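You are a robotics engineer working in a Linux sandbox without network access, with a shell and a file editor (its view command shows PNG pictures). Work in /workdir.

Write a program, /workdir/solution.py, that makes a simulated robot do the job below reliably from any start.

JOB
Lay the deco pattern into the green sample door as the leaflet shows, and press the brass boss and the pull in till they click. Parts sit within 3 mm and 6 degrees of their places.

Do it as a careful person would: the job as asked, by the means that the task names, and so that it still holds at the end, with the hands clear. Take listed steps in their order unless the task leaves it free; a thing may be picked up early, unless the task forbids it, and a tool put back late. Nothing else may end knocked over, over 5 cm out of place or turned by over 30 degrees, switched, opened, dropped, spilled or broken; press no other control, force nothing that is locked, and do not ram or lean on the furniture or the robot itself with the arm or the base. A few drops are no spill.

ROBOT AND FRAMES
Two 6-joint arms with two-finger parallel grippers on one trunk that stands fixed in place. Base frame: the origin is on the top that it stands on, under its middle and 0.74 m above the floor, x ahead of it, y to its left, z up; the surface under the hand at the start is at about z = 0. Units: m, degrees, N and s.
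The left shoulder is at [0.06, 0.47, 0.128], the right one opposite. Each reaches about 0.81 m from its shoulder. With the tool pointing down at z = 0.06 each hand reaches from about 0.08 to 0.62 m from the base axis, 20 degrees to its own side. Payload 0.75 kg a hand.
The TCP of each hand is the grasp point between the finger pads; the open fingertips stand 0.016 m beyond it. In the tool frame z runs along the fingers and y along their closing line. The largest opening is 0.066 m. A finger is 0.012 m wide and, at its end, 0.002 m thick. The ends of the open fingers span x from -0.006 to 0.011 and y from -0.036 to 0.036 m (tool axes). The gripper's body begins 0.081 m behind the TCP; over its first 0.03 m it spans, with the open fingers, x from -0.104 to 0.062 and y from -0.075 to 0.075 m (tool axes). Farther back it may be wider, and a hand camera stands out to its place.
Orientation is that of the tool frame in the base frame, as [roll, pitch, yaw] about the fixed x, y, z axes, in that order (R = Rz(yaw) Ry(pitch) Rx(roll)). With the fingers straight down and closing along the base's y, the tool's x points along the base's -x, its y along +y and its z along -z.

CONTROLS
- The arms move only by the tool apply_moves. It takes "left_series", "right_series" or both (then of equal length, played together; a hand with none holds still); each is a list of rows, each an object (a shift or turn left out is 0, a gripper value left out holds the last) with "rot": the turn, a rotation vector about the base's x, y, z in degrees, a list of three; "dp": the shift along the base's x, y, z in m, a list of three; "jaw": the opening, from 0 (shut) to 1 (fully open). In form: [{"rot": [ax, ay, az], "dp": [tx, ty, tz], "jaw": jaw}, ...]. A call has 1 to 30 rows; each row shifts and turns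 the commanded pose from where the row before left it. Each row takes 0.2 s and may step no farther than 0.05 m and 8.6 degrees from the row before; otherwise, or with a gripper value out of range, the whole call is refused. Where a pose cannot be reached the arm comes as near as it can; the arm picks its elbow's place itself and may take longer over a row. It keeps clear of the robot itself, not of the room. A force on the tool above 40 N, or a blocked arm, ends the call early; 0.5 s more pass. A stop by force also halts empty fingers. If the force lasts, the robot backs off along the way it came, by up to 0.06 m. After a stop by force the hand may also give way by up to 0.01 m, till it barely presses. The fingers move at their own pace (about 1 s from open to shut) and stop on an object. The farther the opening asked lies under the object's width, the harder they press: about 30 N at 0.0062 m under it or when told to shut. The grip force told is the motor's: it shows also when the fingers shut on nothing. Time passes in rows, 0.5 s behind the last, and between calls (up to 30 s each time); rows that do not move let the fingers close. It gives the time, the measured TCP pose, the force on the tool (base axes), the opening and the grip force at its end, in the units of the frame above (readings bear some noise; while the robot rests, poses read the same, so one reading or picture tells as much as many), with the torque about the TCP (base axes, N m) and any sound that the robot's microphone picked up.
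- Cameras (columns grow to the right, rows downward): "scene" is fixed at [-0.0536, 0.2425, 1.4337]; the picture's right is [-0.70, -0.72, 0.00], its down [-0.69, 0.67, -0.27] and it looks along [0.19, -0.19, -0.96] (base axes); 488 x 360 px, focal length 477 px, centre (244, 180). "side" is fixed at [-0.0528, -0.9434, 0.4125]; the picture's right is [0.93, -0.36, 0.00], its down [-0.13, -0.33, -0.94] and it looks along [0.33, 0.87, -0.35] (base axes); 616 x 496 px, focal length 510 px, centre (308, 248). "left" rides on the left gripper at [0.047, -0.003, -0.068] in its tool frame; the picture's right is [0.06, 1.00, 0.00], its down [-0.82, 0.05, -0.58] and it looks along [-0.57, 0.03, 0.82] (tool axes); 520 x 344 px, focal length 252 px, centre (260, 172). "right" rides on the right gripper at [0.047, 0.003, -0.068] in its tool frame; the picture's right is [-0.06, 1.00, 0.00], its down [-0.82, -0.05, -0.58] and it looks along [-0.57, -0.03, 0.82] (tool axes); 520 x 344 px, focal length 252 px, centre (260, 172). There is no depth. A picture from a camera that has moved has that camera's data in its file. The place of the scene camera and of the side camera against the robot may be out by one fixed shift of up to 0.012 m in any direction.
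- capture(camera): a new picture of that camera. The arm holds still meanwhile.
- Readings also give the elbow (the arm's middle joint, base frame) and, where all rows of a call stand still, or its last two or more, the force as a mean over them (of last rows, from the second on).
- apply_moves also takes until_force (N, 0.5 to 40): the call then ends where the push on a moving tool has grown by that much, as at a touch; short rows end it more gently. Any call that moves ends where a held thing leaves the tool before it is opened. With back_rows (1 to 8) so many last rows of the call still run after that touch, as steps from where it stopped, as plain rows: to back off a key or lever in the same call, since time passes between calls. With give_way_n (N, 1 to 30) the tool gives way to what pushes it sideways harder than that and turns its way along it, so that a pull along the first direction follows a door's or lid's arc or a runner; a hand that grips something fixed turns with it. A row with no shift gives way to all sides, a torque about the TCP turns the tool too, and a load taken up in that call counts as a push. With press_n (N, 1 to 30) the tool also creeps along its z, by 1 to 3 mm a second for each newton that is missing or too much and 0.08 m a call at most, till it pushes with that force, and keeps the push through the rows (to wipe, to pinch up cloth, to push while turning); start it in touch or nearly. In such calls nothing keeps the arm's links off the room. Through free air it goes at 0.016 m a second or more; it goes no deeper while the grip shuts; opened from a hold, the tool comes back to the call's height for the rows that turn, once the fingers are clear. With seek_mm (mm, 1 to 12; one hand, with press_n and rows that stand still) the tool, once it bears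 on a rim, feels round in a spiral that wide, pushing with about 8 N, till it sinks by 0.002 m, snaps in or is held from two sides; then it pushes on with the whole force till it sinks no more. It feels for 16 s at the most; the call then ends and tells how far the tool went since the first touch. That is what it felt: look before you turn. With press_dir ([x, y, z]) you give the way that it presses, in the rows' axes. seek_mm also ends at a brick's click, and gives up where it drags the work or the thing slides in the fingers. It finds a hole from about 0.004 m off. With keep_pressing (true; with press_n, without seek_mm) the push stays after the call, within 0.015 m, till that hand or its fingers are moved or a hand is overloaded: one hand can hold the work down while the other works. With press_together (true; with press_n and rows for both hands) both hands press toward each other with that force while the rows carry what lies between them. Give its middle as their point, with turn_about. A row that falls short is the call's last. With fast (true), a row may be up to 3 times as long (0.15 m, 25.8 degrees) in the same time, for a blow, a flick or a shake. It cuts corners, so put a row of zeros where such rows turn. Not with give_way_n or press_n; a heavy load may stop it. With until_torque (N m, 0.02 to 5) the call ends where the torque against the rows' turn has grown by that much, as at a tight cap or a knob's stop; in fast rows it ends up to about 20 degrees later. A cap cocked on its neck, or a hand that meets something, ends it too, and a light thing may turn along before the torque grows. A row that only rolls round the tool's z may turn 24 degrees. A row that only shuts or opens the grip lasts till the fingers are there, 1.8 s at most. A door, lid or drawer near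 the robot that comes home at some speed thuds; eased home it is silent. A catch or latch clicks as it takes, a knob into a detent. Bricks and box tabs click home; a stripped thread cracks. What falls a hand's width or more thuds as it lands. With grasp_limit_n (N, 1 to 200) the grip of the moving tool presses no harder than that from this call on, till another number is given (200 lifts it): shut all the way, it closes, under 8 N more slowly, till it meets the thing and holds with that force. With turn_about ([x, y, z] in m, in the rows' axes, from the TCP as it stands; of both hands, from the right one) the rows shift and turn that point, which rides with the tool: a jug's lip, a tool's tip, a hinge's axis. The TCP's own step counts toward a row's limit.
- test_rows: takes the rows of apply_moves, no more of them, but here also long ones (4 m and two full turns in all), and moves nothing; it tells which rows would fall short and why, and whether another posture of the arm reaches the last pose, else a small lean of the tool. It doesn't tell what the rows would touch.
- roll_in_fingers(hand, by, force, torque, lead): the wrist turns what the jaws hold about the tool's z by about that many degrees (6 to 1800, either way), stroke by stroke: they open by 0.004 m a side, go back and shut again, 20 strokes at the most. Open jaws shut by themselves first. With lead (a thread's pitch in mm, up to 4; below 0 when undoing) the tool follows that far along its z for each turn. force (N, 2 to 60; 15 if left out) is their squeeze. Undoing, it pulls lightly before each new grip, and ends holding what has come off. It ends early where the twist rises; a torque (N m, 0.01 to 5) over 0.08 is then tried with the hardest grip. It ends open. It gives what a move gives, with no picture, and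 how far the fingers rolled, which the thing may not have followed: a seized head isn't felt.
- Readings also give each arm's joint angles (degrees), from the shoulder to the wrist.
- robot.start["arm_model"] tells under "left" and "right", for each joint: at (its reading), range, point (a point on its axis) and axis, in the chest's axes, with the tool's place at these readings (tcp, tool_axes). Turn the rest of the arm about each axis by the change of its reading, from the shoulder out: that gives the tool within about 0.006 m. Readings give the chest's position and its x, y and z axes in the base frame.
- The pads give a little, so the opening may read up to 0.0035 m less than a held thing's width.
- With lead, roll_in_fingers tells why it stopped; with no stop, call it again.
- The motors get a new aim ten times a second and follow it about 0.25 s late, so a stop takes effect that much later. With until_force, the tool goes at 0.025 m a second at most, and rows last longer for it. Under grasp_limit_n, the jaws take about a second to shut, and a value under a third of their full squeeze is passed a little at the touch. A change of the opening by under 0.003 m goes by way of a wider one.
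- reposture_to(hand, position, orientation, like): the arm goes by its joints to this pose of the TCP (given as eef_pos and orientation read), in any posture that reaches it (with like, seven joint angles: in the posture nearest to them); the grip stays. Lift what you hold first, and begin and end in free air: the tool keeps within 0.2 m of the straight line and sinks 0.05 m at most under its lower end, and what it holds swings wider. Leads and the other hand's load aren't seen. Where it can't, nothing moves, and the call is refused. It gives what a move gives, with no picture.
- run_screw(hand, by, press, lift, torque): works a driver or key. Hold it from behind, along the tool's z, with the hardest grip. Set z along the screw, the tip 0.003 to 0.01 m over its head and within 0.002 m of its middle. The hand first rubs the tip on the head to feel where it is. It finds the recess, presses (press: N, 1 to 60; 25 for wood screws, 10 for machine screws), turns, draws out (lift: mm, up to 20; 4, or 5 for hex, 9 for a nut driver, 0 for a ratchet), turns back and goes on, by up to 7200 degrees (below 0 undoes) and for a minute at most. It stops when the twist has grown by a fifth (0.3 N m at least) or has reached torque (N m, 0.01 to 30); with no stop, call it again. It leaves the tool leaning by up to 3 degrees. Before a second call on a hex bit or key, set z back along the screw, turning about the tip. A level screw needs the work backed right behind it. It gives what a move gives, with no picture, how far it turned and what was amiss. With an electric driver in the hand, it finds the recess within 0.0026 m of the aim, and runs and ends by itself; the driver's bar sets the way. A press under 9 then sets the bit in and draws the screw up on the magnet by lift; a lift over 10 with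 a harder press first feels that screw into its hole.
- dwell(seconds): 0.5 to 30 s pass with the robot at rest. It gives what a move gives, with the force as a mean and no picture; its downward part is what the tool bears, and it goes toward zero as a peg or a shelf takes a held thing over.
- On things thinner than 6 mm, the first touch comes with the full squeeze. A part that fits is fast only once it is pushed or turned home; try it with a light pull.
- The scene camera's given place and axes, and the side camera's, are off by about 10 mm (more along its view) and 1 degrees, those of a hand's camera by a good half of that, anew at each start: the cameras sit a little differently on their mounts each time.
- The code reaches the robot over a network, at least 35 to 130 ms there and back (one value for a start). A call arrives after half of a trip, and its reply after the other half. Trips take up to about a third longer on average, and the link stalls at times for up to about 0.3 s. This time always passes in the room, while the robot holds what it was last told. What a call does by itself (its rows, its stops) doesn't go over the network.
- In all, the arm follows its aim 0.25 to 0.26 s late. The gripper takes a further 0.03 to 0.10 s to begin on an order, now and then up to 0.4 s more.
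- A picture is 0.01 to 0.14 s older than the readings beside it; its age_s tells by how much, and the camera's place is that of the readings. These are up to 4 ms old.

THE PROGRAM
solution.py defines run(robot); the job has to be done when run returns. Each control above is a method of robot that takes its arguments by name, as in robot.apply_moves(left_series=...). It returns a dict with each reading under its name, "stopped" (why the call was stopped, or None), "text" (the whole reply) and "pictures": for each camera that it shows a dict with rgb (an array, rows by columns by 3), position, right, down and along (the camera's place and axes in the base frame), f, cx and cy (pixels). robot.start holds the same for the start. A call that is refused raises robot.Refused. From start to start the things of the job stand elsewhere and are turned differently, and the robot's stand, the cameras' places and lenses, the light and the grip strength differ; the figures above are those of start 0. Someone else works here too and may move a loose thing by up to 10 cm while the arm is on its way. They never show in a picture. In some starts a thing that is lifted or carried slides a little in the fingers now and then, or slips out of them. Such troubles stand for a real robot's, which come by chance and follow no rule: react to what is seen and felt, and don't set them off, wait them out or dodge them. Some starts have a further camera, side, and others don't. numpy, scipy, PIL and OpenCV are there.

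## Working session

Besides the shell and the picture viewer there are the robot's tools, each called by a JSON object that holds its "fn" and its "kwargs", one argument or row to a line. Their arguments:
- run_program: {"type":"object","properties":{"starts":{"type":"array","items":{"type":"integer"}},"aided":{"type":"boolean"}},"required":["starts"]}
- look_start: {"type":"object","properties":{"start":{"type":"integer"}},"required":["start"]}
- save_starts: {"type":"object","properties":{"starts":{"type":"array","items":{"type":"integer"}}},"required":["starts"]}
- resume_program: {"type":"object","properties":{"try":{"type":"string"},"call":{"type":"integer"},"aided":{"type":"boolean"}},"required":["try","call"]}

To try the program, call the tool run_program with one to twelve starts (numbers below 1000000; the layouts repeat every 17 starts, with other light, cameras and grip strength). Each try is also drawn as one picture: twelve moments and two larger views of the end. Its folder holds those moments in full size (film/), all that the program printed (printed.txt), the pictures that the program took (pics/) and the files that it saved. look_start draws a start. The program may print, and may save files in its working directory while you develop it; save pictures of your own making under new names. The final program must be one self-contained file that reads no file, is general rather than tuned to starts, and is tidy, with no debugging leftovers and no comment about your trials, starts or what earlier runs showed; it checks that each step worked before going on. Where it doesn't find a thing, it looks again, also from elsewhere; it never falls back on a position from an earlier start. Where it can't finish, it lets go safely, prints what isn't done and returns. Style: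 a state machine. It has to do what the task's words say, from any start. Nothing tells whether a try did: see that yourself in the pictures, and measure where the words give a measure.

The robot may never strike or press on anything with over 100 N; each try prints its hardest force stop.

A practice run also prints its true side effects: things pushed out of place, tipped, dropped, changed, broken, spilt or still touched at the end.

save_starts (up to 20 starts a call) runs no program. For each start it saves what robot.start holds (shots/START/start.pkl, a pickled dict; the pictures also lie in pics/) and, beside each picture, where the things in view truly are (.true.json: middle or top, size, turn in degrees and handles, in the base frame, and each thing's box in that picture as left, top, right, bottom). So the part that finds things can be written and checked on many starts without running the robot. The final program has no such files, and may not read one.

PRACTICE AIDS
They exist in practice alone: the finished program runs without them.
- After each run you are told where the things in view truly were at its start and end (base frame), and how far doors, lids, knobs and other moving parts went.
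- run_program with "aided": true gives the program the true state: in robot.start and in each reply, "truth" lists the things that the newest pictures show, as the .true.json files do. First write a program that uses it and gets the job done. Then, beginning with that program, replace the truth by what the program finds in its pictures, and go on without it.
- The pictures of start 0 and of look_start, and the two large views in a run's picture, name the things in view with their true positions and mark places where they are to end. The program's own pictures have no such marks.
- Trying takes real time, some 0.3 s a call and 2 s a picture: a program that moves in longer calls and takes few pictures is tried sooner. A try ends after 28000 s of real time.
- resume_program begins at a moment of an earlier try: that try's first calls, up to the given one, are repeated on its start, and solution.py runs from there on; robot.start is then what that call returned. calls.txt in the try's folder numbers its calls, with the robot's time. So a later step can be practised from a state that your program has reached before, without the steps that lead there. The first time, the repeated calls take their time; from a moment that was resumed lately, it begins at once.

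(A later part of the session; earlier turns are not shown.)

View /workdir/v/a.png

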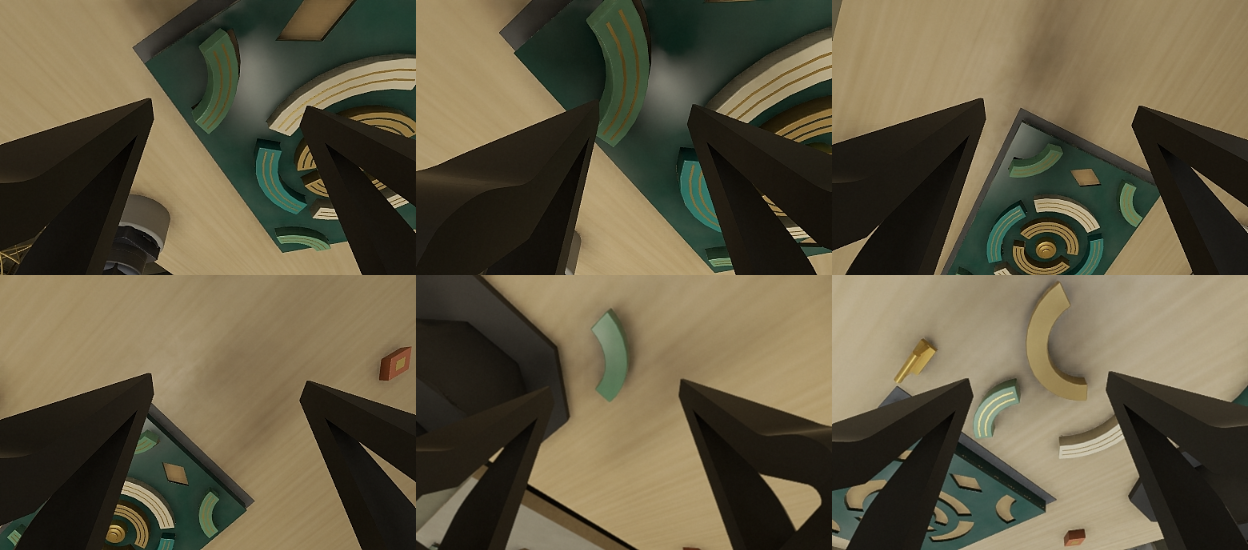

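```bash
cd /workdir && wc -l src/*.py dev/harness.py && cat src/10_head.py src/20_shapes.py
```

```text
  104 src/10_head.py
  310 src/20_shapes.py
  220 src/30_vision.py
   69 src/35_search.py
  114 src/36_parts.py
  142 src/40_kin.py
  123 src/50_hand.py
  171 src/55_room.py
  467 src/60_job.py
   90 dev/harness.py
 1810 total
"""Lay the deco pattern into the sample door and press the boss and the pull home.

The arms' readings are only roughly true, so all fine work goes by the hand cameras:
outline models of the fingers, the door and the parts are fitted to their pictures.
A state machine (class Job) takes the parts in the order of the leaflet.

Units are metres, radians and newtons. A pose is a 4 x 4 matrix. A twist is a rotation
vector followed by a shift.
"""
import re
from collections import Counter, namedtuple
from copy import copy
from itertools import product

import cv2
import numpy as np
from scipy.ndimage import gaussian_filter1d, maximum_filter1d
from scipy.optimize import linear_sum_assignment
from scipy.spatial.transform import Rotation

cv2.setNumThreads(1)

MM = 0.001
DEG = np.pi / 180
UP = np.array([0.0, 0.0, 1.0])
DOWN = np.diag([-1.0, 1.0, -1.0])  # the tool's axes with the fingers straight down


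# ---------------------------------------------------------------------------- poses

def rot(vector):
    return cv2.Rodrigues(np.array(vector, float))[0]


def rot_z(angle):
    return rot([0, 0, angle])


def rot_vector(matrix):
    return Rotation.from_matrix(matrix).as_rotvec()


def pose(rotation=np.eye(3), position=(0, 0, 0)):
    result = np.eye(4)
    result[:3, :3], result[:3, 3] = rotation, position
    return result


def shift(x=0.0, y=0.0, z=0.0):
    return pose(position=(x, y, z))


def flat_pose(x, y, yaw, z=0.0):
    return pose(rot_z(yaw), (x, y, z))


def inv(frame):
    return pose(frame[:3, :3].T, -frame[:3, :3].T @ frame[:3, 3])


def apply(frame, points):
    return np.asarray(points) @ frame[:3, :3].T + frame[:3, 3]


def from_twist(twist):
    return pose(rot(twist[:3]), twist[3:])


def to_twist(frame):
    return np.r_[rot_vector(frame[:3, :3]), frame[:3, 3]]


def yaw_of(frame):
    return np.arctan2(frame[1, 0], frame[0, 0])


def tilt_of(frame):
    return np.arccos(min(abs(frame[2, 2]), 1.0))


def levelled(frame, z=0.0):
    return flat_pose(frame[0, 3], frame[1, 3], yaw_of(frame), z)


def wrap(angle):
    return (angle + np.pi) % (2 * np.pi) - np.pi


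def norm(vectors):
    return np.linalg.norm(vectors, axis=-1)


def unit(vectors):
    return vectors / np.maximum(norm(vectors), 1e-12)[..., None]


def angle_between(one, other):
    return np.arccos((one * other).sum(-1).clip(-1, 1))


def spread(turn, move):
    """Standard deviations of a twist, from degrees and millimetres (one or three of each)."""
    return np.r_[np.broadcast_to(turn, 3) * DEG, np.broadcast_to(move, 3) * MM]


# --------------------------------------------------------------------------- shapes

def arc_line(radius, half_angle, facets, middle):
    """Corners of a faceted arc, anticlockwise, whose centre lies at (0, -middle)."""
    angles = np.linspace(-half_angle, half_angle, facets + 1)
    return np.c_[-radius * np.sin(angles), radius * np.cos(angles) - middle]


def circle(radius, facets=24):
    angles = np.arange(facets) * 2 * np.pi / facets
    return radius * np.c_[np.cos(angles), np.sin(angles)]


def rectangle(length, width):
    return np.array([[1, -1], [1, 1], [-1, 1], [-1, -1]]) * [length / 2, width / 2]


def rhombus(length, width):
    return np.array([[1, 0], [0, 1], [-1, 0], [0, -1]]) * [length / 2, width / 2]


def widened(outline, margin):
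    along = unit(np.roll(outline, -1, 0) - outline)
    after = np.c_[along[:, 1], -along[:, 0]]
    before = np.roll(after, 1, 0)
    return outline + margin * (before + after) / (1 + (before * after).sum(1))[:, None]


def trace(corners, z, step, closed=True):
    """Points spaced along an anticlockwise outline, and its outward normals there."""
    ends = np.roll(corners, -1, 0) if closed else corners[1:]
    points, normals = [], []
    for start, end in zip(corners, ends):
        count = max(1, round(norm(end - start) / step))
        along = unit(end - start)
        for share in (np.arange(count) + 0.5) / count:
            points.append([*(start + share * (end - start)), z])
            normals.append([along[1], -along[0], 0.0])
    return np.array(points), np.array(normals)


class Marks:
    """Model points on edges and lines that a camera can see.

    Each has its line's direction and a direction across it. `half` is half the width of a
    thin line (0 for an edge), `wall` the height of the wall below a top rim (minus that,
    at the wall's foot), and `falls` tells that the picture gets darker across the edge.
    """

    FIELDS = ("points", "along", "across", "half", "wall", "falls")

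    def __init__(self, points, across, along=None, half=0.0, wall=0.0, falls=False):
        self.points, self.across = points, across
        self.along = np.cross(UP, across) if along is None else along
        self.half, self.wall, self.falls = (
            np.broadcast_to(value, len(points)) for value in (half, wall, falls))

    def __len__(self):
        return len(self.points)

    def __getitem__(self, chosen):
        return Marks(**{name: getattr(self, name)[chosen] for name in self.FIELDS})

    def moved(self, frame):
        turn = frame[:3, :3].T
        return Marks(apply(frame, self.points), self.across @ turn, self.along @ turn,
                     self.half, self.wall, self.falls)

    @classmethod
    def joined(cls, several):
        return cls(**{name: np.concatenate([getattr(marks, name) for marks in several])
                      for name in cls.FIELDS})


class Prism:
    """An upright solid with an outline, and a map of the distance from that outline."""

    CELL = 0.25 * MM

    def __init__(self, outline, low, high, step, bevel=0.0):
        self.outline, self.low, self.high = outline, low, high
        self.corner = outline.min(0) - 40 * MM
        columns, rows = ((np.ptp(outline, axis=0) + 80 * MM) / self.CELL).astype(int)
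        solid = np.zeros((rows, columns), np.uint8)
        cells = np.round((outline - self.corner) / self.CELL * 16).astype(np.int32)
        cv2.fillPoly(solid, [cells], 1, shift=4)
        self.distances = self.CELL * (cv2.distanceTransform(1 - solid, cv2.DIST_L2, 5)
                                      - cv2.distanceTransform(solid, cv2.DIST_L2, 5) + 0.5)
        self.rim = Marks(*trace(widened(outline, -bevel), high, step), wall=high - low)
        self.shoulder = Marks(*trace(outline, high - bevel, step), wall=high - low)
        self.foot = Marks(*trace(outline, low + bevel, 1.5 * step), wall=low - high)
        self.bevel = bevel

    def seen_marks(self, eye):
        """The top's rim; on the far side the bevel's lower edge instead, where that shows."""
        def facing(marks, slope=0.0):
            return ((eye - marks.points) * (marks.across + slope * UP)).sum(1) > 0

        rim, shoulder = self.rim, self.shoulder
        return Marks.joined([rim[facing(rim) | ~facing(rim, 1.0)],
                             shoulder[facing(shoulder, 1.0) & ~facing(shoulder)],
                             self.foot[facing(self.foot)]])

    def distance(self, points):
        """How far points lie outside the outline; it levels off beyond 40 mm."""
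        cells = np.round((points[..., :2] - self.corner) / self.CELL).astype(int)
        rows, columns = self.distances.shape
        return self.distances[cells[..., 1].clip(0, rows - 1), cells[..., 0].clip(0, columns - 1)]

    def hides(self, points, eye, margin):
        low = np.clip((self.low - points[:, 2]) / (eye[2] - points[:, 2]), 0, 1)
        high = np.clip((self.high - 0.2 * MM - points[:, 2]) / (eye[2] - points[:, 2]), 0, 1)
        shares = low[:, None] + (high - low)[:, None] * np.linspace(0, 1, 7)
        rays = points[:, None] + shares[..., None] * (eye - points)[:, None]
        return (high > low) & (self.distance(rays).min(1) < margin)


class Bar(Prism):
    """A round bar that lies along x."""

    def __init__(self, length, radius, top):
        super().__init__(rectangle(length, 2 * radius), top - 1.7 * radius, top, 2 * MM)
        self.length, self.radius = length, radius

    def seen_marks(self, eye):
        axis = (self.high - self.radius) * UP
        toward = np.arctan2(eye[2] - axis[2], eye[1])
        marks = []
        for side in (1, -1):
            angles = toward + side * np.array([88, 50, 15]) * DEG
            out = np.c_[0 * angles, np.cos(angles), np.sin(angles)]
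            flank = np.outer(np.linspace(-0.46, 0.46, 20), [self.length, 0, 0])
            marks.append(Marks(axis + self.radius * out[0] + flank, np.tile(out[0], (20, 1)),
                               np.tile([1.0, 0, 0], (20, 1))))
            for end in (0.5, -0.5):
                marks.append(Marks(axis + self.radius * out + [end * self.length, 0, 0],
                                   np.tile([np.sign(end), 0, 0], (3, 1)), np.cross([1, 0, 0], out)))
        return Marks.joined(marks)


PART_HEIGHT = 17 * MM
INLAY_HEIGHT = 17.25 * MM
LEANS = np.array([0, 10, -10, 20, -20, 28, -28, 35, -35]) * DEG
SWAYS = np.array([0, 8, -8, 15, -15]) * DEG

# Corners of a finger's outline in the tool frame, with y counted from its gripping face:
# up the camera's side, both corners of the tip, up the far side.
FINGER = np.array([[12.93, 14.23, -14], [7.14, 0.12, 16], [-2.88, -0.12, 15.08],
                   [-13.71, 2.92, -14.92]]) * MM
TIP = np.array([2.1, 0.0, 16.0]) * MM  # midway between the fingertips
WIDEST = 66 * MM


class Kind:
    """One sort of part. Its frame lies in its underside, with x along its length.

    `tints` bounds how much redder and yellower than the table it looks. `places` lists where
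    the fingertips may take it, as (x, y, z, yaw, cost), and `width` is its thickness there.
    `turns` tells in how many ways it fits its pocket, and is 0 for a round part.
    """

    def __init__(self, name, tints, prisms, places, width, lines=(), turns=1, clicks=False):
        self.name, self.tints, self.prisms, self.lines = name, tints, prisms, lines
        self.width, self.turns, self.clicks = width, turns, clicks
        self.outline = prisms[0].outline
        self.slides = [np.eye(4)]  # small motions that hardly change how it looks
        self.height = prisms[-1].high
        self.radius = max(norm(prism.outline).max() for prism in prisms)
        self.symmetries = np.array([flat_pose(0, 0, 2 * np.pi * way / (turns or 12))
                                    for way in range(turns or 12)])
        # A hold is a pose of the tool in the part's frame, leaning about the closing line.
        self.holds = np.array([
            pose(rot_z(yaw) @ rot([0, lean, 0]) @ DOWN, (x, y, z + 4 * MM * abs(lean))) @ shift(*-TIP)
            for (x, y, z, yaw, _), lean in product(places, LEANS)])
        self.hold_costs = np.array([place[-1] + lean ** 2 * (4 if lean > 0 else 7)
                                    for place, lean in product(places, LEANS)])
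        # To fetch it the tool may also sway sideways: the shutting fingers set the part straight.
        self.fetches = np.array([[
            pose(rot(sway * np.cross(UP, hold[:3, 1])), apply(hold, TIP)) @ shift(*-apply(hold, TIP)) @ hold
            for sway in SWAYS] for hold in self.holds])

    def distance(self, points):
        return self.prisms[0].distance(points)

    def hides(self, points, eye, margin):
        return np.any([prism.hides(points, eye, margin) for prism in self.prisms], axis=0)

    def seen_marks(self, eye):
        marks = list(self.lines)
        for prism in self.prisms:
            own = prism.seen_marks(eye)
            hidden = [other.hides(own.points, eye, -0.6 * MM) for other in self.prisms
                      if other is not prism or not isinstance(prism, Bar)]
            marks.append(own[~np.any(hidden, axis=0)])
        return Marks.joined(marks)


def inlay_marks(line):
    """A thin line on a part's top, and its two square ends."""
    marks = [Marks(*trace(line, INLAY_HEIGHT, 2.5 * MM, False), half=0.75 * MM)]
    for end, before in ((line[0], line[1]), (line[-1], line[-2])):
        out = np.r_[unit(end - before), 0.0]
        row = np.outer(np.linspace(-0.3, 0.3, 5) * MM, np.cross(UP, out))
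        marks.append(Marks(np.r_[end, INLAY_HEIGHT] + row, np.tile(out, (5, 1))))
    return marks


def arc_kind(name, tints, inner, outer, half_angle, facets, inlay_facets, grip_angles):
    """An arc is taken off its middle, so that the camera sees the nearer end."""
    middle = (inner + outer) / 2
    outline = np.vstack([arc_line(outer, half_angle, facets, middle),
                         arc_line(inner, half_angle, facets, middle)[::-1]])
    lines = []
    for radius in (middle - 3.5 * MM, middle + 3.6 * MM):
        lines += inlay_marks(arc_line(radius, half_angle - 3 * MM / radius, inlay_facets, middle))
    places = [(-middle * np.sin(side * angle), middle * (np.cos(angle) - 1), 9.5 * MM,
               side * angle + np.pi * (side < 0), 2.0 * rank)
              for rank, angle in enumerate(np.array(grip_angles) * DEG) for side in (1, -1)]
    kind = Kind(name, tints, [Prism(outline, 0, PART_HEIGHT, 2.5 * MM, 0.9 * MM)], places,
                outer - inner, lines)
    kind.middle = middle
    kind.slides = [shift(y=-middle) @ flat_pose(0, 0, slide * MM / middle) @ shift(y=middle)
                   for slide in (0, 1.5, -1.5, 3, -3, 4.5, -4.5)]
    return kind


RING = arc_kind("gold half ring", [(-0.03, 0.14), (0.08, 1)],
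                35 * MM, 53 * MM, 77 * DEG, 14, 13, (16.5, 38.5))
TEAL = arc_kind("long teal arc", [(-2, -0.105), (-1, 0.05)],
                72 * MM, 94 * MM, 38.5 * DEG, 7, 7, (11, 22))
CREAM = arc_kind("long cream arc", [(-0.105, 0.01), (-1, 0.02)],
                 72 * MM, 94 * MM, 38.5 * DEG, 7, 7, (11, 22))
GREEN = arc_kind("short green arc", [(-2, -0.06), (-1, 0.2)],
                 40 * MM, 60 * MM, 44 * DEG, 8, 7, (5.5, 27.5))
DIAMOND = Kind("orange diamond", [(0.04, 1), (-0.15, 0.35)],
               [Prism(rhombus(54.4 * MM, 32.2 * MM), 0, PART_HEIGHT, 2 * MM)],
               [(0, 0, 9.5 * MM, yaw * DEG, 0) for yaw in (30.6, -30.6, 149.4, -149.4)], 27.7 * MM,
               [Marks(*trace(rhombus(23.6 * MM, 14.1 * MM), INLAY_HEIGHT, 1.5 * MM))], turns=2)
BOSS = Kind("round brass boss", [(-0.03, 0.2), (0.12, 1)],
            [Prism(circle(16.5 * MM, 48), 0, 15.6 * MM, 2 * MM, 0.5 * MM),
             Prism(circle(11.7 * MM, 36), 15.6 * MM, 18.7 * MM, 2 * MM),
             Prism(circle(6.75 * MM, 20), 18.7 * MM, 21.6 * MM, 2 * MM)],
            [(0, 0, 9.5 * MM, yaw * DEG, 0) for yaw in range(0, 360, 30)], 33 * MM,
            turns=0, clicks=True)
PULL = Kind("brass tab pull", [(-0.03, 0.3), (0.12, 1)],
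            [Prism(rectangle(34.4 * MM, 14.2 * MM), 0.5 * MM, 4.9 * MM, 1.5 * MM),
             Prism(rectangle(34.4 * MM, 3.8 * MM), 4.9 * MM, 22.7 * MM, 2 * MM),
             Bar(34.4 * MM, 3 * MM, 27.8 * MM)],
            [(0, 0, 13 * MM, yaw, 0) for yaw in (0, np.pi)], 5 * MM, turns=2, clicks=True)
KINDS = (RING, TEAL, CREAM, GREEN, DIAMOND, BOSS, PULL)

DOOR_OUTLINE = rectangle(250 * MM, 340 * MM)
DOOR_TOP = 21 * MM
POCKET_FLOOR = 16.8 * MM
CLEARANCE = 0.7 * MM


class Pocket:
    """A part's place in the door's frame: x away from the robot, origin on the table."""

    def __init__(self, kind, where, x, y, yaw):
        self.kind, self.name = kind, f"{kind.name} ({where})"
        self.seat = flat_pose(x, y, yaw, POCKET_FLOOR)
        points, normals = trace(widened(kind.outline, CLEARANCE), 0.0, 3 * MM)
        self.floor = Marks(points, normals, falls=True).moved(self.seat)

    def seen_marks(self, eye):
        """The outline of the pale floor: its own edge, or the rim where that hides it."""
        floor = self.floor
        behind_rim = ((eye - floor.points) * floor.across).sum(1) > 0
        points = floor.points + np.outer(behind_rim, UP * (DOOR_TOP - POCKET_FLOOR))
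        return Marks(points, floor.across, falls=True)


def arc_pocket(kind, where, direction, x=0.0, y=0.0):
    angle = direction * DEG
    return Pocket(kind, where, x + kind.middle * np.cos(angle), y + kind.middle * np.sin(angle),
                  angle - np.pi / 2)


# The pattern, step by step as the leaflet numbers it.
STEPS = (
    [Pocket(BOSS, "middle", 0, 0, 0)],
    [arc_pocket(RING, "left", 90), arc_pocket(RING, "right", -90)],
    [arc_pocket(TEAL, "far", 0), arc_pocket(TEAL, "near", 180)],
    [arc_pocket(CREAM, "left", 90), arc_pocket(CREAM, "right", -90)],
    [arc_pocket(GREEN, "far left", -135, 113 * MM, 158 * MM),
     arc_pocket(GREEN, "far right", 135, 113 * MM, -158 * MM),
     arc_pocket(GREEN, "near left", -45, -113 * MM, 158 * MM),
     arc_pocket(GREEN, "near right", 45, -113 * MM, -158 * MM)],
    [Pocket(DIAMOND, "left", 0, 135 * MM, 0), Pocket(DIAMOND, "right", 0, -135 * MM, 0)],
    [Pocket(PULL, "far edge", 113.4 * MM, -52 * MM, np.pi / 2)],
)
POCKETS = [pocket for step in STEPS for pocket in step]
DOOR_SLAB = Prism(DOOR_OUTLINE, 2 * MM, DOOR_TOP, 6 * MM)
LEAFLET_WIDTH, LEAFLET_HEIGHT, LEAFLET_LEAN = 0.42, 0.27, 27 * DEG


def finger_marks(opening):
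    marks = []
    for side, (first, count) in product((1, -1), ((0, 24), (1, 10), (2, 24))):
        corners = (FINGER + [0, opening / 2, 0]) * [1, side, 1]
        start, end = corners[first], corners[first + 1]
        points = start + np.linspace(0.08, 0.92, count)[:, None] * (end - start)
        across = np.tile([-0.3 * (first == 0), side, 0.0], (count, 1))
        across = across if first else np.tile([-1.0, 0.0, -0.3], (count, 1))
        marks.append(Marks(points, across, np.tile(unit(end - start), (count, 1)), falls=True))
    return Marks.joined(marks)
```

```bash
cd /workdir && cat src/30_vision.py
```

```text
# --------------------------------------------------------------------------- vision

def camera_pose(picture):
    axes = np.array([picture["right"], picture["down"], picture["along"]], float).T
    left, _, right = np.linalg.svd(axes)
    return pose(left @ right, picture["position"])


class View:
    """A picture, the best known pose of its camera, and the pixels that show no fingers."""

    def __init__(self, picture, frame):
        self.image = np.asarray(picture["rgb"], np.float32)
        self.frame = frame
        self.focal = picture["f"]
        self.centre = np.array([picture["cx"], picture["cy"]]) - 0.5
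        self.clear = np.zeros(self.image.shape[:2], np.uint8)
        self.clear[2:-2, 2:-2] = 1

    @property
    def eye(self):
        return self.frame[:3, 3]

    def project(self, points):
        seen = (points - self.eye) @ self.frame[:3, :3]
        return seen[..., :2] / np.maximum(seen[..., 2:], 1e-3) * self.focal + self.centre

    def colours(self, pixels):
        return cv2.remap(self.image, pixels.astype(np.float32), None, cv2.INTER_LINEAR,
                         borderMode=cv2.BORDER_REPLICATE)

    def shows(self, pixels):
        rows, columns = self.clear.shape
        cells = np.round(pixels).astype(int)
        return self.clear[cells[..., 1].clip(0, rows - 1), cells[..., 0].clip(0, columns - 1)] > 0

    def mask_fingers(self, tool, opening):
        covered = np.zeros_like(self.clear)
        for side in (1, -1):
            corners = self.project(apply(tool, (FINGER + [0, opening / 2, 0]) * [1, side, 1]))
            near, far = (corners[tip] + 900 * unit(corners[up] - corners[tip])
                         for up, tip in ((0, 1), (3, 2)))
            outline = np.array([near, corners[1], corners[2], far, (near + far) - corners[1]])
            cv2.fillPoly(covered, [np.round(outline).astype(np.int32)], 1)
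        self.clear[cv2.dilate(covered, np.ones((7, 7), np.uint8)) > 0] = 0

    def without(self, kind, frame):
        """The same view, with a part masked out."""
        covered = np.zeros_like(self.clear)
        for prism in kind.prisms:
            for z in np.linspace(prism.low, prism.high, 12):
                corners = self.project(apply(frame, np.insert(prism.outline, 2, z, axis=1)))
                cv2.fillPoly(covered, [np.round(corners).astype(np.int32)], 1)
        view = copy(self)
        view.clear = self.clear * (cv2.dilate(covered, np.ones((9, 9), np.uint8)) == 0)
        return view


class Probe:
    """How edge-like the picture is along the normals of projected marks."""

    STEP = 0.5  # pixels between samples

    def __init__(self, view, marks, reach):
        pixels = view.project(marks.points)
        along = unit(view.project(marks.points + 0.1 * MM * marks.along) - pixels)
        across = (view.project(marks.points + 0.1 * MM * marks.across) - pixels) / (0.1 * MM)
        normals = np.c_[along[:, 1], -along[:, 0]]
        scale = (across * normals).sum(1)
        self.view, self.marks, self.pixels = view, marks, pixels
        self.normals = normals * np.sign(scale)[:, None]
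        self.offsets = np.arange(-reach - 5, reach + 5 + self.STEP / 2, self.STEP)
        rays = pixels[:, None] + self.offsets[:, None] * self.normals[:, None]
        colours = view.colours(rays)
        slopes = gaussian_filter1d(colours, 1.4, axis=1, order=1) / self.STEP
        sharp = slopes - gaussian_filter1d(slopes, 7.0, axis=1)
        contrast = norm(sharp) / np.sqrt(3)
        contrast[marks.falls] = np.maximum(-slopes[marks.falls, :, 0], 0)
        lines = marks.half > 0
        if lines.any():
            half = np.maximum(marks.half[lines] * abs(scale[lines]), 1.0) / self.STEP
            index = np.arange(len(self.offsets)) + np.zeros((len(half), 1), int)
            sides = [np.take_along_axis(
                slopes[lines], (index + sign * np.round(half).astype(int)[:, None]).clip(
                    0, len(self.offsets) - 1)[..., None], 1) for sign in (-1, 1)]
            contrast[lines] = np.sqrt(np.maximum(-(sides[0] * sides[1]).mean(2), 0))
        self.contrast = contrast * view.shows(rays)
        level = gaussian_filter1d(colours.mean(2), 6.0, axis=1)
        faint = np.where(marks.falls, 2.5, 1.0)[:, None] * (1.0 + 0.014 * level)
        crests = self.contrast >= maximum_filter1d(self.contrast, 5, axis=1)
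        self.strength = crests * self.contrast ** 2 / (self.contrast ** 2 + faint ** 2)
        foot = view.project(marks.points - np.outer(marks.wall, UP)) - pixels
        facing = ((view.eye - marks.points) * marks.across).sum(1) > 0
        wall = abs((foot * self.normals).sum(1)) * facing
        self.noise = np.where((wall > 0.3) & (wall < 3), 0.6 + 0.5 * wall, 0.5)
        self.noise = np.where(lines, 0.35, self.noise) * np.where(marks.wall < 0, 1.5, 1.0)

    def jacobian(self, pivot):
        """Pixels that each mark moves along its normal, for a twist in the pivot's frame."""
        axes = pivot[:3, :3]
        arms = self.marks.points - pivot[:3, 3]
        motions = [np.cross(axis, arms) for axis in axes.T] + list(axes.T)
        return np.stack([((self.view.project(self.marks.points + 1e-5 * motion) - self.pixels)
                          * self.normals).sum(1) / 1e-5 for motion in motions], axis=1)

    def softened(self, blur):
        """For each offset, the strength of the best edge nearby, fading over `blur` pixels."""
        result = self.strength.copy()
        for steps in range(1, min(int(2.5 * blur / self.STEP), len(self.offsets) - 1) + 1):
            faded = self.strength * np.exp(-0.5 * (steps * self.STEP / blur) ** 2)
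            np.maximum(result[:, steps:], faded[:, :-steps], out=result[:, steps:])
            np.maximum(result[:, :-steps], faded[:, steps:], out=result[:, :-steps])
        return result

    def support(self, offsets, table):
        index = ((offsets - self.offsets[0]) / self.STEP + 0.5).astype(np.int32)
        return table[np.arange(len(table)), index.clip(0, len(self.offsets) - 1)]

    def nearest(self, blur):
        """For each mark, the offset and the strength of the best edge nearby."""
        rows = np.arange(len(self.strength))
        faded = self.strength * np.exp(-0.5 * (self.offsets / blur) ** 2)
        best = faded[:, 1:-1].argmax(1) + 1
        before, peak, after = (self.contrast[rows, best + k] for k in (-1, 0, 1))
        fine = 0.5 * (before - after) / np.minimum(before - 2 * peak + after, -1e-6)
        return self.offsets[best] + self.STEP * fine.clip(-0.5, 0.5), faded[rows, best]


# quality: the share of the marks in view that lie on edges; sigma: what doubt remains.
Fit = namedtuple("Fit", "frame quality count information sigma")


def fit_model(view, model, guess, sigma, pivot=None):
    """Fit the pose of a model (its marks) to a picture.

    `sigma` is the doubt in the guess, as a twist in the frame `pivot`. A swarm of trial poses
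    finds the right edges within that doubt, and least squares settle on them.
    """
    pivot = guess if pivot is None else pivot
    hung = inv(pivot) @ guess

    def probe_at(twist, reach):
        marks = model.moved(pivot @ from_twist(twist) @ hung)
        marks = marks[view.shows(view.project(marks.points))]
        if len(marks) < 12:
            return None, None
        return Probe(view, marks, reach), pose(pivot[:3, :3], (pivot @ from_twist(twist))[:3, 3])

    lost = Fit(guess, 0.0, 0, np.zeros((6, 6)), sigma)
    random = np.random.default_rng(0)
    twist = np.zeros(6)
    for scatter in (1.0, 0.3):
        probe, centre = probe_at(twist, 3)
        if probe is None:
            return lost
        jacobian = probe.jacobian(centre)
        swing = np.median(norm(jacobian * sigma)) * scatter
        probe, _ = probe_at(twist, int(min(3.5 * swing + 3, 60)))
        some = slice(None, None, 1 + len(jacobian) // 250)
        swarm = random.normal(size=(2000, 6)) * sigma * scatter
        blur = max(swing / 3, 1.0)
        while True:
            support = probe.support((swarm @ jacobian[some].T).astype(np.float32),
                                    probe.softened(blur)[some]).mean(1)
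            support -= 0.004 * (((twist + swarm) / sigma) ** 2).sum(1)
            best = swarm[np.argsort(-support)[:40]]
            if blur < 0.9:
                break
            blur *= 0.65
            shape = np.linalg.cholesky(np.linalg.inv(
                jacobian.T @ jacobian / len(jacobian) / (0.7 * blur) ** 2
                + np.diag(4 / (sigma * scatter) ** 2)))
            swarm = np.vstack([best, np.repeat(best, 20, 0) + random.normal(size=(800, 6)) @ shape.T])
        twist = twist + best[0]
    for blur in (2.0, 1.5, 1.0, 1.0):
        probe, centre = probe_at(twist, 2)
        if probe is None:
            return lost
        jacobian = probe.jacobian(centre)
        offsets, strength = probe.nearest(blur)
        step = np.zeros(6)
        for _ in range(4):
            misses = (offsets - jacobian @ step) / probe.noise
            weights = strength / probe.noise ** 2 / (1 + (misses / blur) ** 2) / 4
            information = jacobian.T @ (weights[:, None] * jacobian)
            posterior = np.linalg.inv(information + np.diag(sigma ** -2.0))
            step = posterior @ (jacobian.T @ (weights * offsets) - twist / sigma ** 2)
        twist = twist + step
    return Fit(pivot @ from_twist(twist) @ hung, float(strength.mean()), len(strength),
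               information, np.sqrt(np.diag(posterior)))


def fit_part(view, kind, guess, sigma, pivot=None):
    return fit_model(view, kind.seen_marks(apply(inv(guess), view.eye)), guess, sigma, pivot)


def fit_closely(view, kind, guess, sigma, pivot=None):
    """Fit a part, and then again from starts near by: an arc fits nearly as well when slid along."""
    rough = fit_part(view, kind, guess, sigma, pivot)
    fits = [fit_part(view, kind, rough.frame @ slide, spread([0.4, 0.7, 0.5], [0.6, 0.6, 1]), pivot)
            for slide in kind.slides]
    return fits[np.argmax([fit.quality - 0.002 * rank for rank, fit in enumerate(fits)])]


def door_marks(eye, seated):
    """The door's marks, given the parts in it as {pocket: pose in the door's frame}."""
    rim = DOOR_SLAB.rim
    marks = [rim[((eye - rim.points) * rim.across).sum(1) < 0]]
    marks += [pocket.seen_marks(eye) for pocket in POCKETS if pocket not in seated]
    for pocket, frame in seated.items():
        own = pocket.kind.seen_marks(apply(inv(frame), eye))
        marks.append(own[own.points[:, 2] > 5 * MM].moved(frame))
    owners = np.repeat([None] * (len(marks) - len(seated)) + list(seated), [len(m) for m in marks])
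    marks = Marks.joined(marks)
    hidden = np.zeros(len(marks), bool)
    for pocket, frame in seated.items():
        hidden |= (owners != pocket) & pocket.kind.hides(
            apply(inv(frame), marks.points), apply(inv(frame), eye), 1.5 * MM)
    return marks[~hidden]
```

```bash
cd /workdir && cat src/35_search.py src/36_parts.py src/40_kin.py
```

```text
class TopView:
    """A view laid flat onto a level plane: rows run along y and columns along x."""

    def __init__(self, view, z, low, high, cell):
        self.cell = cell
        xs, ys = np.meshgrid(np.arange(low[0], high[0], cell), np.arange(low[1], high[1], cell))
        self.points = np.dstack([xs, ys, np.full_like(xs, z)])
        pixels = view.project(self.points)
        self.valid = view.shows(pixels) & ((self.points - view.eye) @ view.frame[:3, 2] > 0.02)
        pixel_size = view.eye[2] / view.focal
        image = cv2.GaussianBlur(view.image, (0, 0), max(0.4 * cell / pixel_size, 0.3))
        self.image = cv2.remap(image, pixels.astype(np.float32), None, cv2.INTER_LINEAR,
                               borderMode=cv2.BORDER_REPLICATE)

    def keep(self, wanted):
        """Cut it down to the wanted cells."""
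        self.valid &= wanted
        left, top, width, height = cv2.boundingRect(self.valid.astype(np.uint8))
        box = np.s_[top:top + height, left:left + width]
        self.points, self.valid, self.image = self.points[box], self.valid[box], self.image[box]

    def patch(self, radius, yaw=0.0):
        """The points of a square template, in the frame of a thing turned by yaw."""
        count = int(radius / self.cell) + 1
        xs, ys = np.meshgrid(*[np.arange(-count, count + 1) * self.cell] * 2)
        return np.dstack([xs, ys, 0 * xs]) @ rot_z(yaw)

    def edges(self):
        """The direction of the edges as the cosine and sine of twice their angle."""
        slopes = [cv2.Sobel(np.log(self.image + 8), cv2.CV_32F, *order) / 8
                  for order in ((1, 0), (0, 1))]
        xx, yy, xy = ((slopes[a] * slopes[b]).mean(2) for a, b in ((0, 0), (1, 1), (0, 1)))
        return np.dstack([xx - yy, 2 * xy]) * (self.valid / (xx + yy + 0.025 ** 2))[..., None]

    def sweep(self, features, template, yaws, least, apart=30 * MM):
        """Level poses at which template(yaw) matches the features, the best first."""
        best = np.full(features.shape[:2], -np.inf, np.float32)
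        best_yaw = np.zeros(best.shape)
        layers = cv2.split(features.astype(np.float32))
        for yaw in yaws:
            kernels = cv2.split(template(yaw).astype(np.float32))
            score = sum(cv2.filter2D(layer, -1, kernel, borderType=cv2.BORDER_CONSTANT)
                        for layer, kernel in zip(layers, kernels))
            best_yaw[score > best] = yaw
            best = np.maximum(best, score)
        around = np.ones([int(apart / self.cell) | 1] * 2, np.uint8)
        summits = (best > least) & (best >= cv2.dilate(best, around))
        order = np.argsort(-best[summits])
        return [flat_pose(x, y, yaw) for (x, y, _), yaw
                in zip(self.points[summits][order], best_yaw[summits][order])]


def guess_door(view, low, high, yaws):
    """A rough pose of the door, from where the picture is green; None if it isn't in view."""
    top = TopView(view, DOOR_TOP, low, high, 4 * MM)
    red, green = top.image[..., 0], top.image[..., 1]
    greenness = np.clip(12 * ((green - red) / (green + red + 10) - 0.03), -1, 1) * top.valid

    def template(yaw):
        points = top.patch(0.25, yaw)
        outside = DOOR_SLAB.distance(points)
        kernel = 1.0 * (outside < 0) - 1.0 * ((outside > 0) & (outside < 25 * MM))
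        for pocket in POCKETS:
            kernel[pocket.kind.distance(apply(inv(pocket.seat), points)) < CLEARANCE] = -2
        return kernel / abs(kernel).sum()

    return next(iter(top.sweep(greenness, template, yaws, 0.02)), None)


def log_tints(colours):
    """Redness and yellowness, which shade doesn't change."""
    return -np.diff(np.log(colours + 8), axis=-1)


def colour_suits(view, kind, frame):
    """Whether what lies there has the part's colour, judged against the table round about."""
    xs, ys = np.meshgrid(*[np.linspace(-1, 1, 61) * (kind.radius + 30 * MM)] * 2)
    points = np.c_[xs.ravel(), ys.ravel(), np.full(xs.size, PART_HEIGHT)]
    outside = kind.distance(points)
    pixels = view.project(apply(frame, points))
    tints, shown = log_tints(view.colours(pixels[None])[0]), view.shows(pixels)
    inner, outer = shown & (outside < -2 * MM), shown & (outside > 15 * MM) & (outside < 35 * MM)
    if not inner.any() or not outer.any():
        return False
    tint = np.median(tints[inner], 0) - np.median(tints[outer], 0)
    return all(low < value < high for value, (low, high) in zip(tint, kind.tints))


def outline_guesses(top, edges, kind):
    """Poses at which the picture's edges run like the part's outline."""
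    rim, size = kind.prisms[0].rim, len(top.patch(kind.radius + top.cell))

    def template(yaw):
        kernel = np.zeros((size, size, 2), np.float32)
        marks = rim.moved(flat_pose(0, 0, yaw))
        columns, rows = np.round(marks.points[:, :2].T / top.cell).astype(int) + size // 2
        angles = 2 * np.arctan2(marks.across[:, 1], marks.across[:, 0])
        np.add.at(kernel, (rows, columns), np.c_[np.cos(angles), np.sin(angles)] / len(rim))
        return kernel

    yaws = np.arange(0, 2 * np.pi / kind.turns, 9 * DEG) if kind.turns else [0.0]
    return top.sweep(edges, template, yaws, 0.47)[:8]


def brass_guesses(top):
    """Poses to try for the pull, which is too tall to have one outline: on yellow patches."""
    yellow = log_tints(top.image)[..., 1]
    patches = np.clip((yellow - np.median(yellow[top.valid])) / 0.25, 0, 1) * top.valid
    radius = norm(top.patch(36 * MM))
    core, around = radius < 12 * MM, (radius > 26 * MM) & (radius < 36 * MM)
    places = top.sweep(patches, lambda _: core / core.sum() - 2 * around / around.sum(), [0], 0.45)
    return [place @ flat_pose(0, 0, yaw) for place in places[:4] for yaw in np.arange(9) * 20 * DEG]


# merit: how much a sighting counts, by how well, how large and how whole the part was seen.
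Part = namedtuple("Part", "kind frame merit", defaults=[1.0])


def overlap(one, other):
    """Whether two parts claim the same place."""
    if norm(one.frame[:2, 3] - other.frame[:2, 3]) > one.kind.radius + other.kind.radius:
        return False
    small, large = sorted((one, other), key=lambda part: part.kind.radius)
    points = apply(inv(large.frame) @ small.frame, small.kind.prisms[0].rim.points)
    return (large.kind.distance(points) < 5 * MM).mean() > 0.25


def find_parts(view, free, kinds=KINDS):
    """The parts that lie on the table below a camera, where free(points) holds."""
    reach = view.eye[2] + 0.1
    top = TopView(view, PART_HEIGHT, view.eye[:2] - reach, view.eye[:2] + reach, 2.5 * MM)
    top.keep(free(top.points) & (norm(top.points[..., :2] - view.eye[:2]) < reach))
    if not top.valid.any():
        return []
    edges, guesses, found, sure = top.edges(), {}, [], []
    for kind in kinds:
        shape = TEAL if kind is CREAM else kind
        if shape not in guesses:
            guesses[shape] = brass_guesses(top) if kind is PULL else outline_guesses(top, edges, shape)
        for guess in guesses[shape]:
            taken = any(overlap(Part(kind, guess), part) for part in sure)
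            if taken or not colour_suits(view, kind, guess):
                continue
            fit = fit_part(view, kind, guess, spread([0.3, 0.3, 6], [3, 3, 2]))
            whole = fit.count / len(kind.seen_marks(apply(inv(guess), view.eye)))
            if fit.quality > 0.5 and whole > 0.7:
                size = min(7 * kind.radius / norm(view.eye - guess[:3, 3]), 2)
                found.append(Part(kind, levelled(fit.frame), (fit.quality - 0.48) * whole ** 3 * size))
                if fit.quality > 0.68:
                    sure.append(found[-1])
    return apart(sorted(found, key=lambda part: -part.merit))


def apart(parts):
    """Those of the parts that overlap none before them."""
    kept = []
    for part in parts:
        if not any(overlap(part, other) for other in kept):
            kept.append(part)
    return kept


def find_leaflet(views, door):
    """The middle of the leaflet's foot edge: where something pale begins beyond the door."""
    low, high = door[:2, 3] + [0.14, -0.55], door[:2, 3] + [0.6, 0.55]
    paleness, seen = 0, 0
    for view in views:
        whole = TopView(view, 0, view.eye[:2] - 0.3, view.eye[:2] + 0.3, 10 * MM)
        table = np.percentile(log_tints(whole.image).sum(2)[whole.valid], 70)
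        top = TopView(view, 0, low, high, 4 * MM)
        paleness += np.clip((table - log_tints(top.image).sum(2)) / 0.06 - 1.5, -1, 1) * top.valid
        seen += top.valid

    def template(yaw):
        x, y, _ = top.patch(0.27, yaw).transpose(2, 0, 1)
        board = (x > 0) & (x < 0.04) & (abs(y) < LEAFLET_WIDTH / 2)
        around = (x > -0.03) & (x < 0.04) & (abs(y) < LEAFLET_WIDTH / 2 + 0.04) & ~board
        return (board / board.sum() - around / around.sum()) / 2

    yaws = np.arange(-20, 21, 2) * DEG
    return next(iter(top.sweep(paleness / np.maximum(seen, 1), template, yaws, 0.3)), None)

# ----------------------------------------------------------------------- kinematics

class Linkage:
    """The geometry of one arm: waist, shoulder, elbow and a three-joint wrist."""

    def __init__(self, start, side):
        model = start["arm_model"][side]
        points = np.array(model["point"])
        self.shoulder = points[1] + start["chest position"]
        self.upper = norm(points[3] - points[1])
        self.fore = norm(points[5] - points[3])
        self.hand = norm(model["tcp"] - points[5])

    def polar(self, tool):
        """A pose as waist angle, wrist radius and height, roll, and lean (two, after the roll)."""
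        x, y, height = tool[:3, 3] - self.hand * tool[:3, 2] - self.shoulder
        waist = np.arctan2(y, x)
        turn = rot_z(-waist) @ tool[:3, :3] @ DOWN
        axis = np.array([turn[2, 1], -turn[2, 0], 0.0])
        lean = unit(axis) * np.arctan2(norm(axis), turn[2, 2])
        return np.array([waist, np.hypot(x, y), height, yaw_of(turn @ rot(-lean)), *lean[:2]])

    def from_polar(self, polar):
        waist, radius, height, roll, sway, lean = polar
        turn = rot_z(waist + roll) @ rot([sway, lean, 0]) @ DOWN
        wrist = self.shoulder + [radius * np.cos(waist), radius * np.sin(waist), height]
        return pose(turn, wrist + self.hand * turn[:, 2])

    def drawn_in(self, tool, radius=np.inf):
        """The pose with its wrist no farther out than this radius, and within reach."""
        polar = self.polar(tool)
        polar[1] = min(polar[1], radius, np.sqrt((self.upper + self.fore - 6 * MM) ** 2 - polar[2] ** 2))
        return self.from_polar(polar)

    def joints(self, tool):
        """A point on each joint's axis, and these axes."""
        wrist = tool[:3, 3] - self.hand * tool[:3, 2]
        span = wrist - self.shoulder
        reach = norm(span)
        level = unit(np.array([-span[1], span[0], 0.0]))
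        cosine = (self.upper ** 2 + reach ** 2 - self.fore ** 2) / (2 * self.upper * reach)
        elbow = self.shoulder + self.upper * rot(-level * np.arccos(min(cosine, 1))) @ unit(span)
        forearm = unit(wrist - elbow)
        pitch = unit(np.cross(forearm, tool[:3, 2]))
        return (np.array([self.shoulder, self.shoulder, elbow, wrist, wrist, wrist]),
                np.array([UP, level, level, forearm, pitch, tool[:3, 2]]))

    def jacobian(self, tool):
        """The twist of the tool (base axes, about the TCP) for a turn of each joint."""
        points, axes = self.joints(tool)
        return np.vstack([axes.T, np.cross(axes, tool[:3, 3] - points).T])

    def turned(self, tool, angles):
        """The pose after each joint has turned by its angle."""
        points, axes = self.joints(tool)
        for point, axis, angle in zip(points[::-1], axes[::-1], angles[::-1]):
            tool = pose(rot(angle * axis), point) @ shift(*-point) @ tool
        return tool

    def strain(self, tools, easy_reach):
        """How awkward poses are: 0 for easy ones, infinite for those beyond the arm's limits."""
        along = tools[..., :3, 2]
        span = tools[..., :3, 3] - self.hand * along - self.shoulder
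        reach, stretched = norm(span), self.upper + self.fore
        outward = unit(span * [1, 1, 0])
        slope = np.arcsin(span[..., 2] / reach) - np.arccos(np.minimum(reach / stretched, 1))
        forearm = np.cos(slope)[..., None] * outward + np.sin(slope)[..., None] * UP
        pitch_axis = unit(np.cross(forearm, along))
        level, closing = np.cross(UP, outward), tools[..., :3, 1]
        bend, swivel = angle_between(forearm, along), angle_between(pitch_axis, level)
        roll = np.maximum(angle_between(pitch_axis, closing), angle_between(level, closing))
        within = ((reach < stretched - 5 * MM) & (reach > 0.12) & (outward[..., 0] > -0.8)
                  & (bend > 15 * DEG) & (bend < 118 * DEG) & (swivel < 80 * DEG) & (roll < 162 * DEG))
        cost = (np.maximum(reach - easy_reach, 0) / 0.03) ** 2 + (roll / 2.6) ** 4 + swivel ** 2
        return np.where(within, cost, np.inf)

    def loads(self, tool):
        """Roughly the torque of the arm's own weight on each joint, in N m."""
        points, axes = self.joints(tool)
        shoulder, elbow, wrist = points[1:4]
        weights = ((1, 8.0, (shoulder + 2 * elbow) / 3), (2, 6.0, (elbow + wrist) / 2),
                   (5, 7.0, (wrist + tool[:3, 3]) / 2 - 0.01 * tool[:3, 0]))
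        torques = np.zeros(6)
        for last, weight, centre in weights:
            torques[:last + 1] -= weight * (np.cross(centre - points, UP) * axes).sum(1)[:last + 1]
        return torques


class Calibration:
    """How an arm's true pose departs from its readings, learnt from views of the door."""

    # joint offsets, give of shoulder and elbow per N m, the camera's seat on the hand
    PRIOR = np.r_[np.array([1.5, 1.2, 1.2, 3.5, 2.5, 3.0, 0.1, 0.1]) * DEG,
                  spread(0.35, [0.5, 0.5, 0.8])]

    def __init__(self, linkage, mount):
        self.linkage, self.first_mount = linkage, mount
        self.values = np.zeros(len(self.PRIOR))
        self.sightings = []

    def true_tool(self, reading, values=None):
        values = self.values if values is None else values
        offsets = values[:6].copy()
        offsets[1:3] += values[6:8] * self.linkage.loads(reading)[1:3]
        twist = self.linkage.jacobian(reading) @ offsets
        return pose(rot(twist[:3]) @ reading[:3, :3], reading[:3, 3] + twist[3:])

    def reading_for(self, tool):
        reading = tool
        for _ in range(3):
            reading = tool @ inv(self.true_tool(reading)) @ reading
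        return reading

    def mount(self, values=None):
        twist = (self.values if values is None else values)[8:]
        return shift(*TIP) @ from_twist(twist) @ shift(*-TIP) @ self.first_mount

    def learn(self, reading, door_in_camera, door):
        """Take in one more sighting; gives the door's pose that suits them all."""
        self.sightings.append((reading, door_in_camera))

        def misses(x):
            rows = []
            for tool, seen in self.sightings:
                true = self.true_tool(tool, x[3:])
                miss = to_twist(inv(flat_pose(*x[:3])) @ true @ self.mount(x[3:]) @ seen)
                rows.append(np.r_[miss / spread(0.3, [1.5, 1.5, 1]),
                                  (true[:2, 3] - tool[:2, 3]) / (15 * MM)])
            return np.array(rows)

        x = np.r_[door[:2, 3], yaw_of(door), self.values]
        prior = np.diag(np.r_[0, 0, 0, 1 / self.PRIOR])
        for turn in range(4):
            now = misses(x)
            trust = (1 + (now[:, :6] ** 2).mean(1, keepdims=True) * (turn > 0)) ** -0.5
            slopes = [(trust * (misses(x + 1e-5 * axis) - now) / 1e-5).ravel()
                      for axis in np.eye(len(x))]
            x = x - np.linalg.lstsq(np.vstack([np.transpose(slopes), prior]),
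                                    np.r_[(trust * now).ravel(), prior @ x], rcond=None)[0]
        self.values = x[3:]
        return flat_pose(*x[:3])
```

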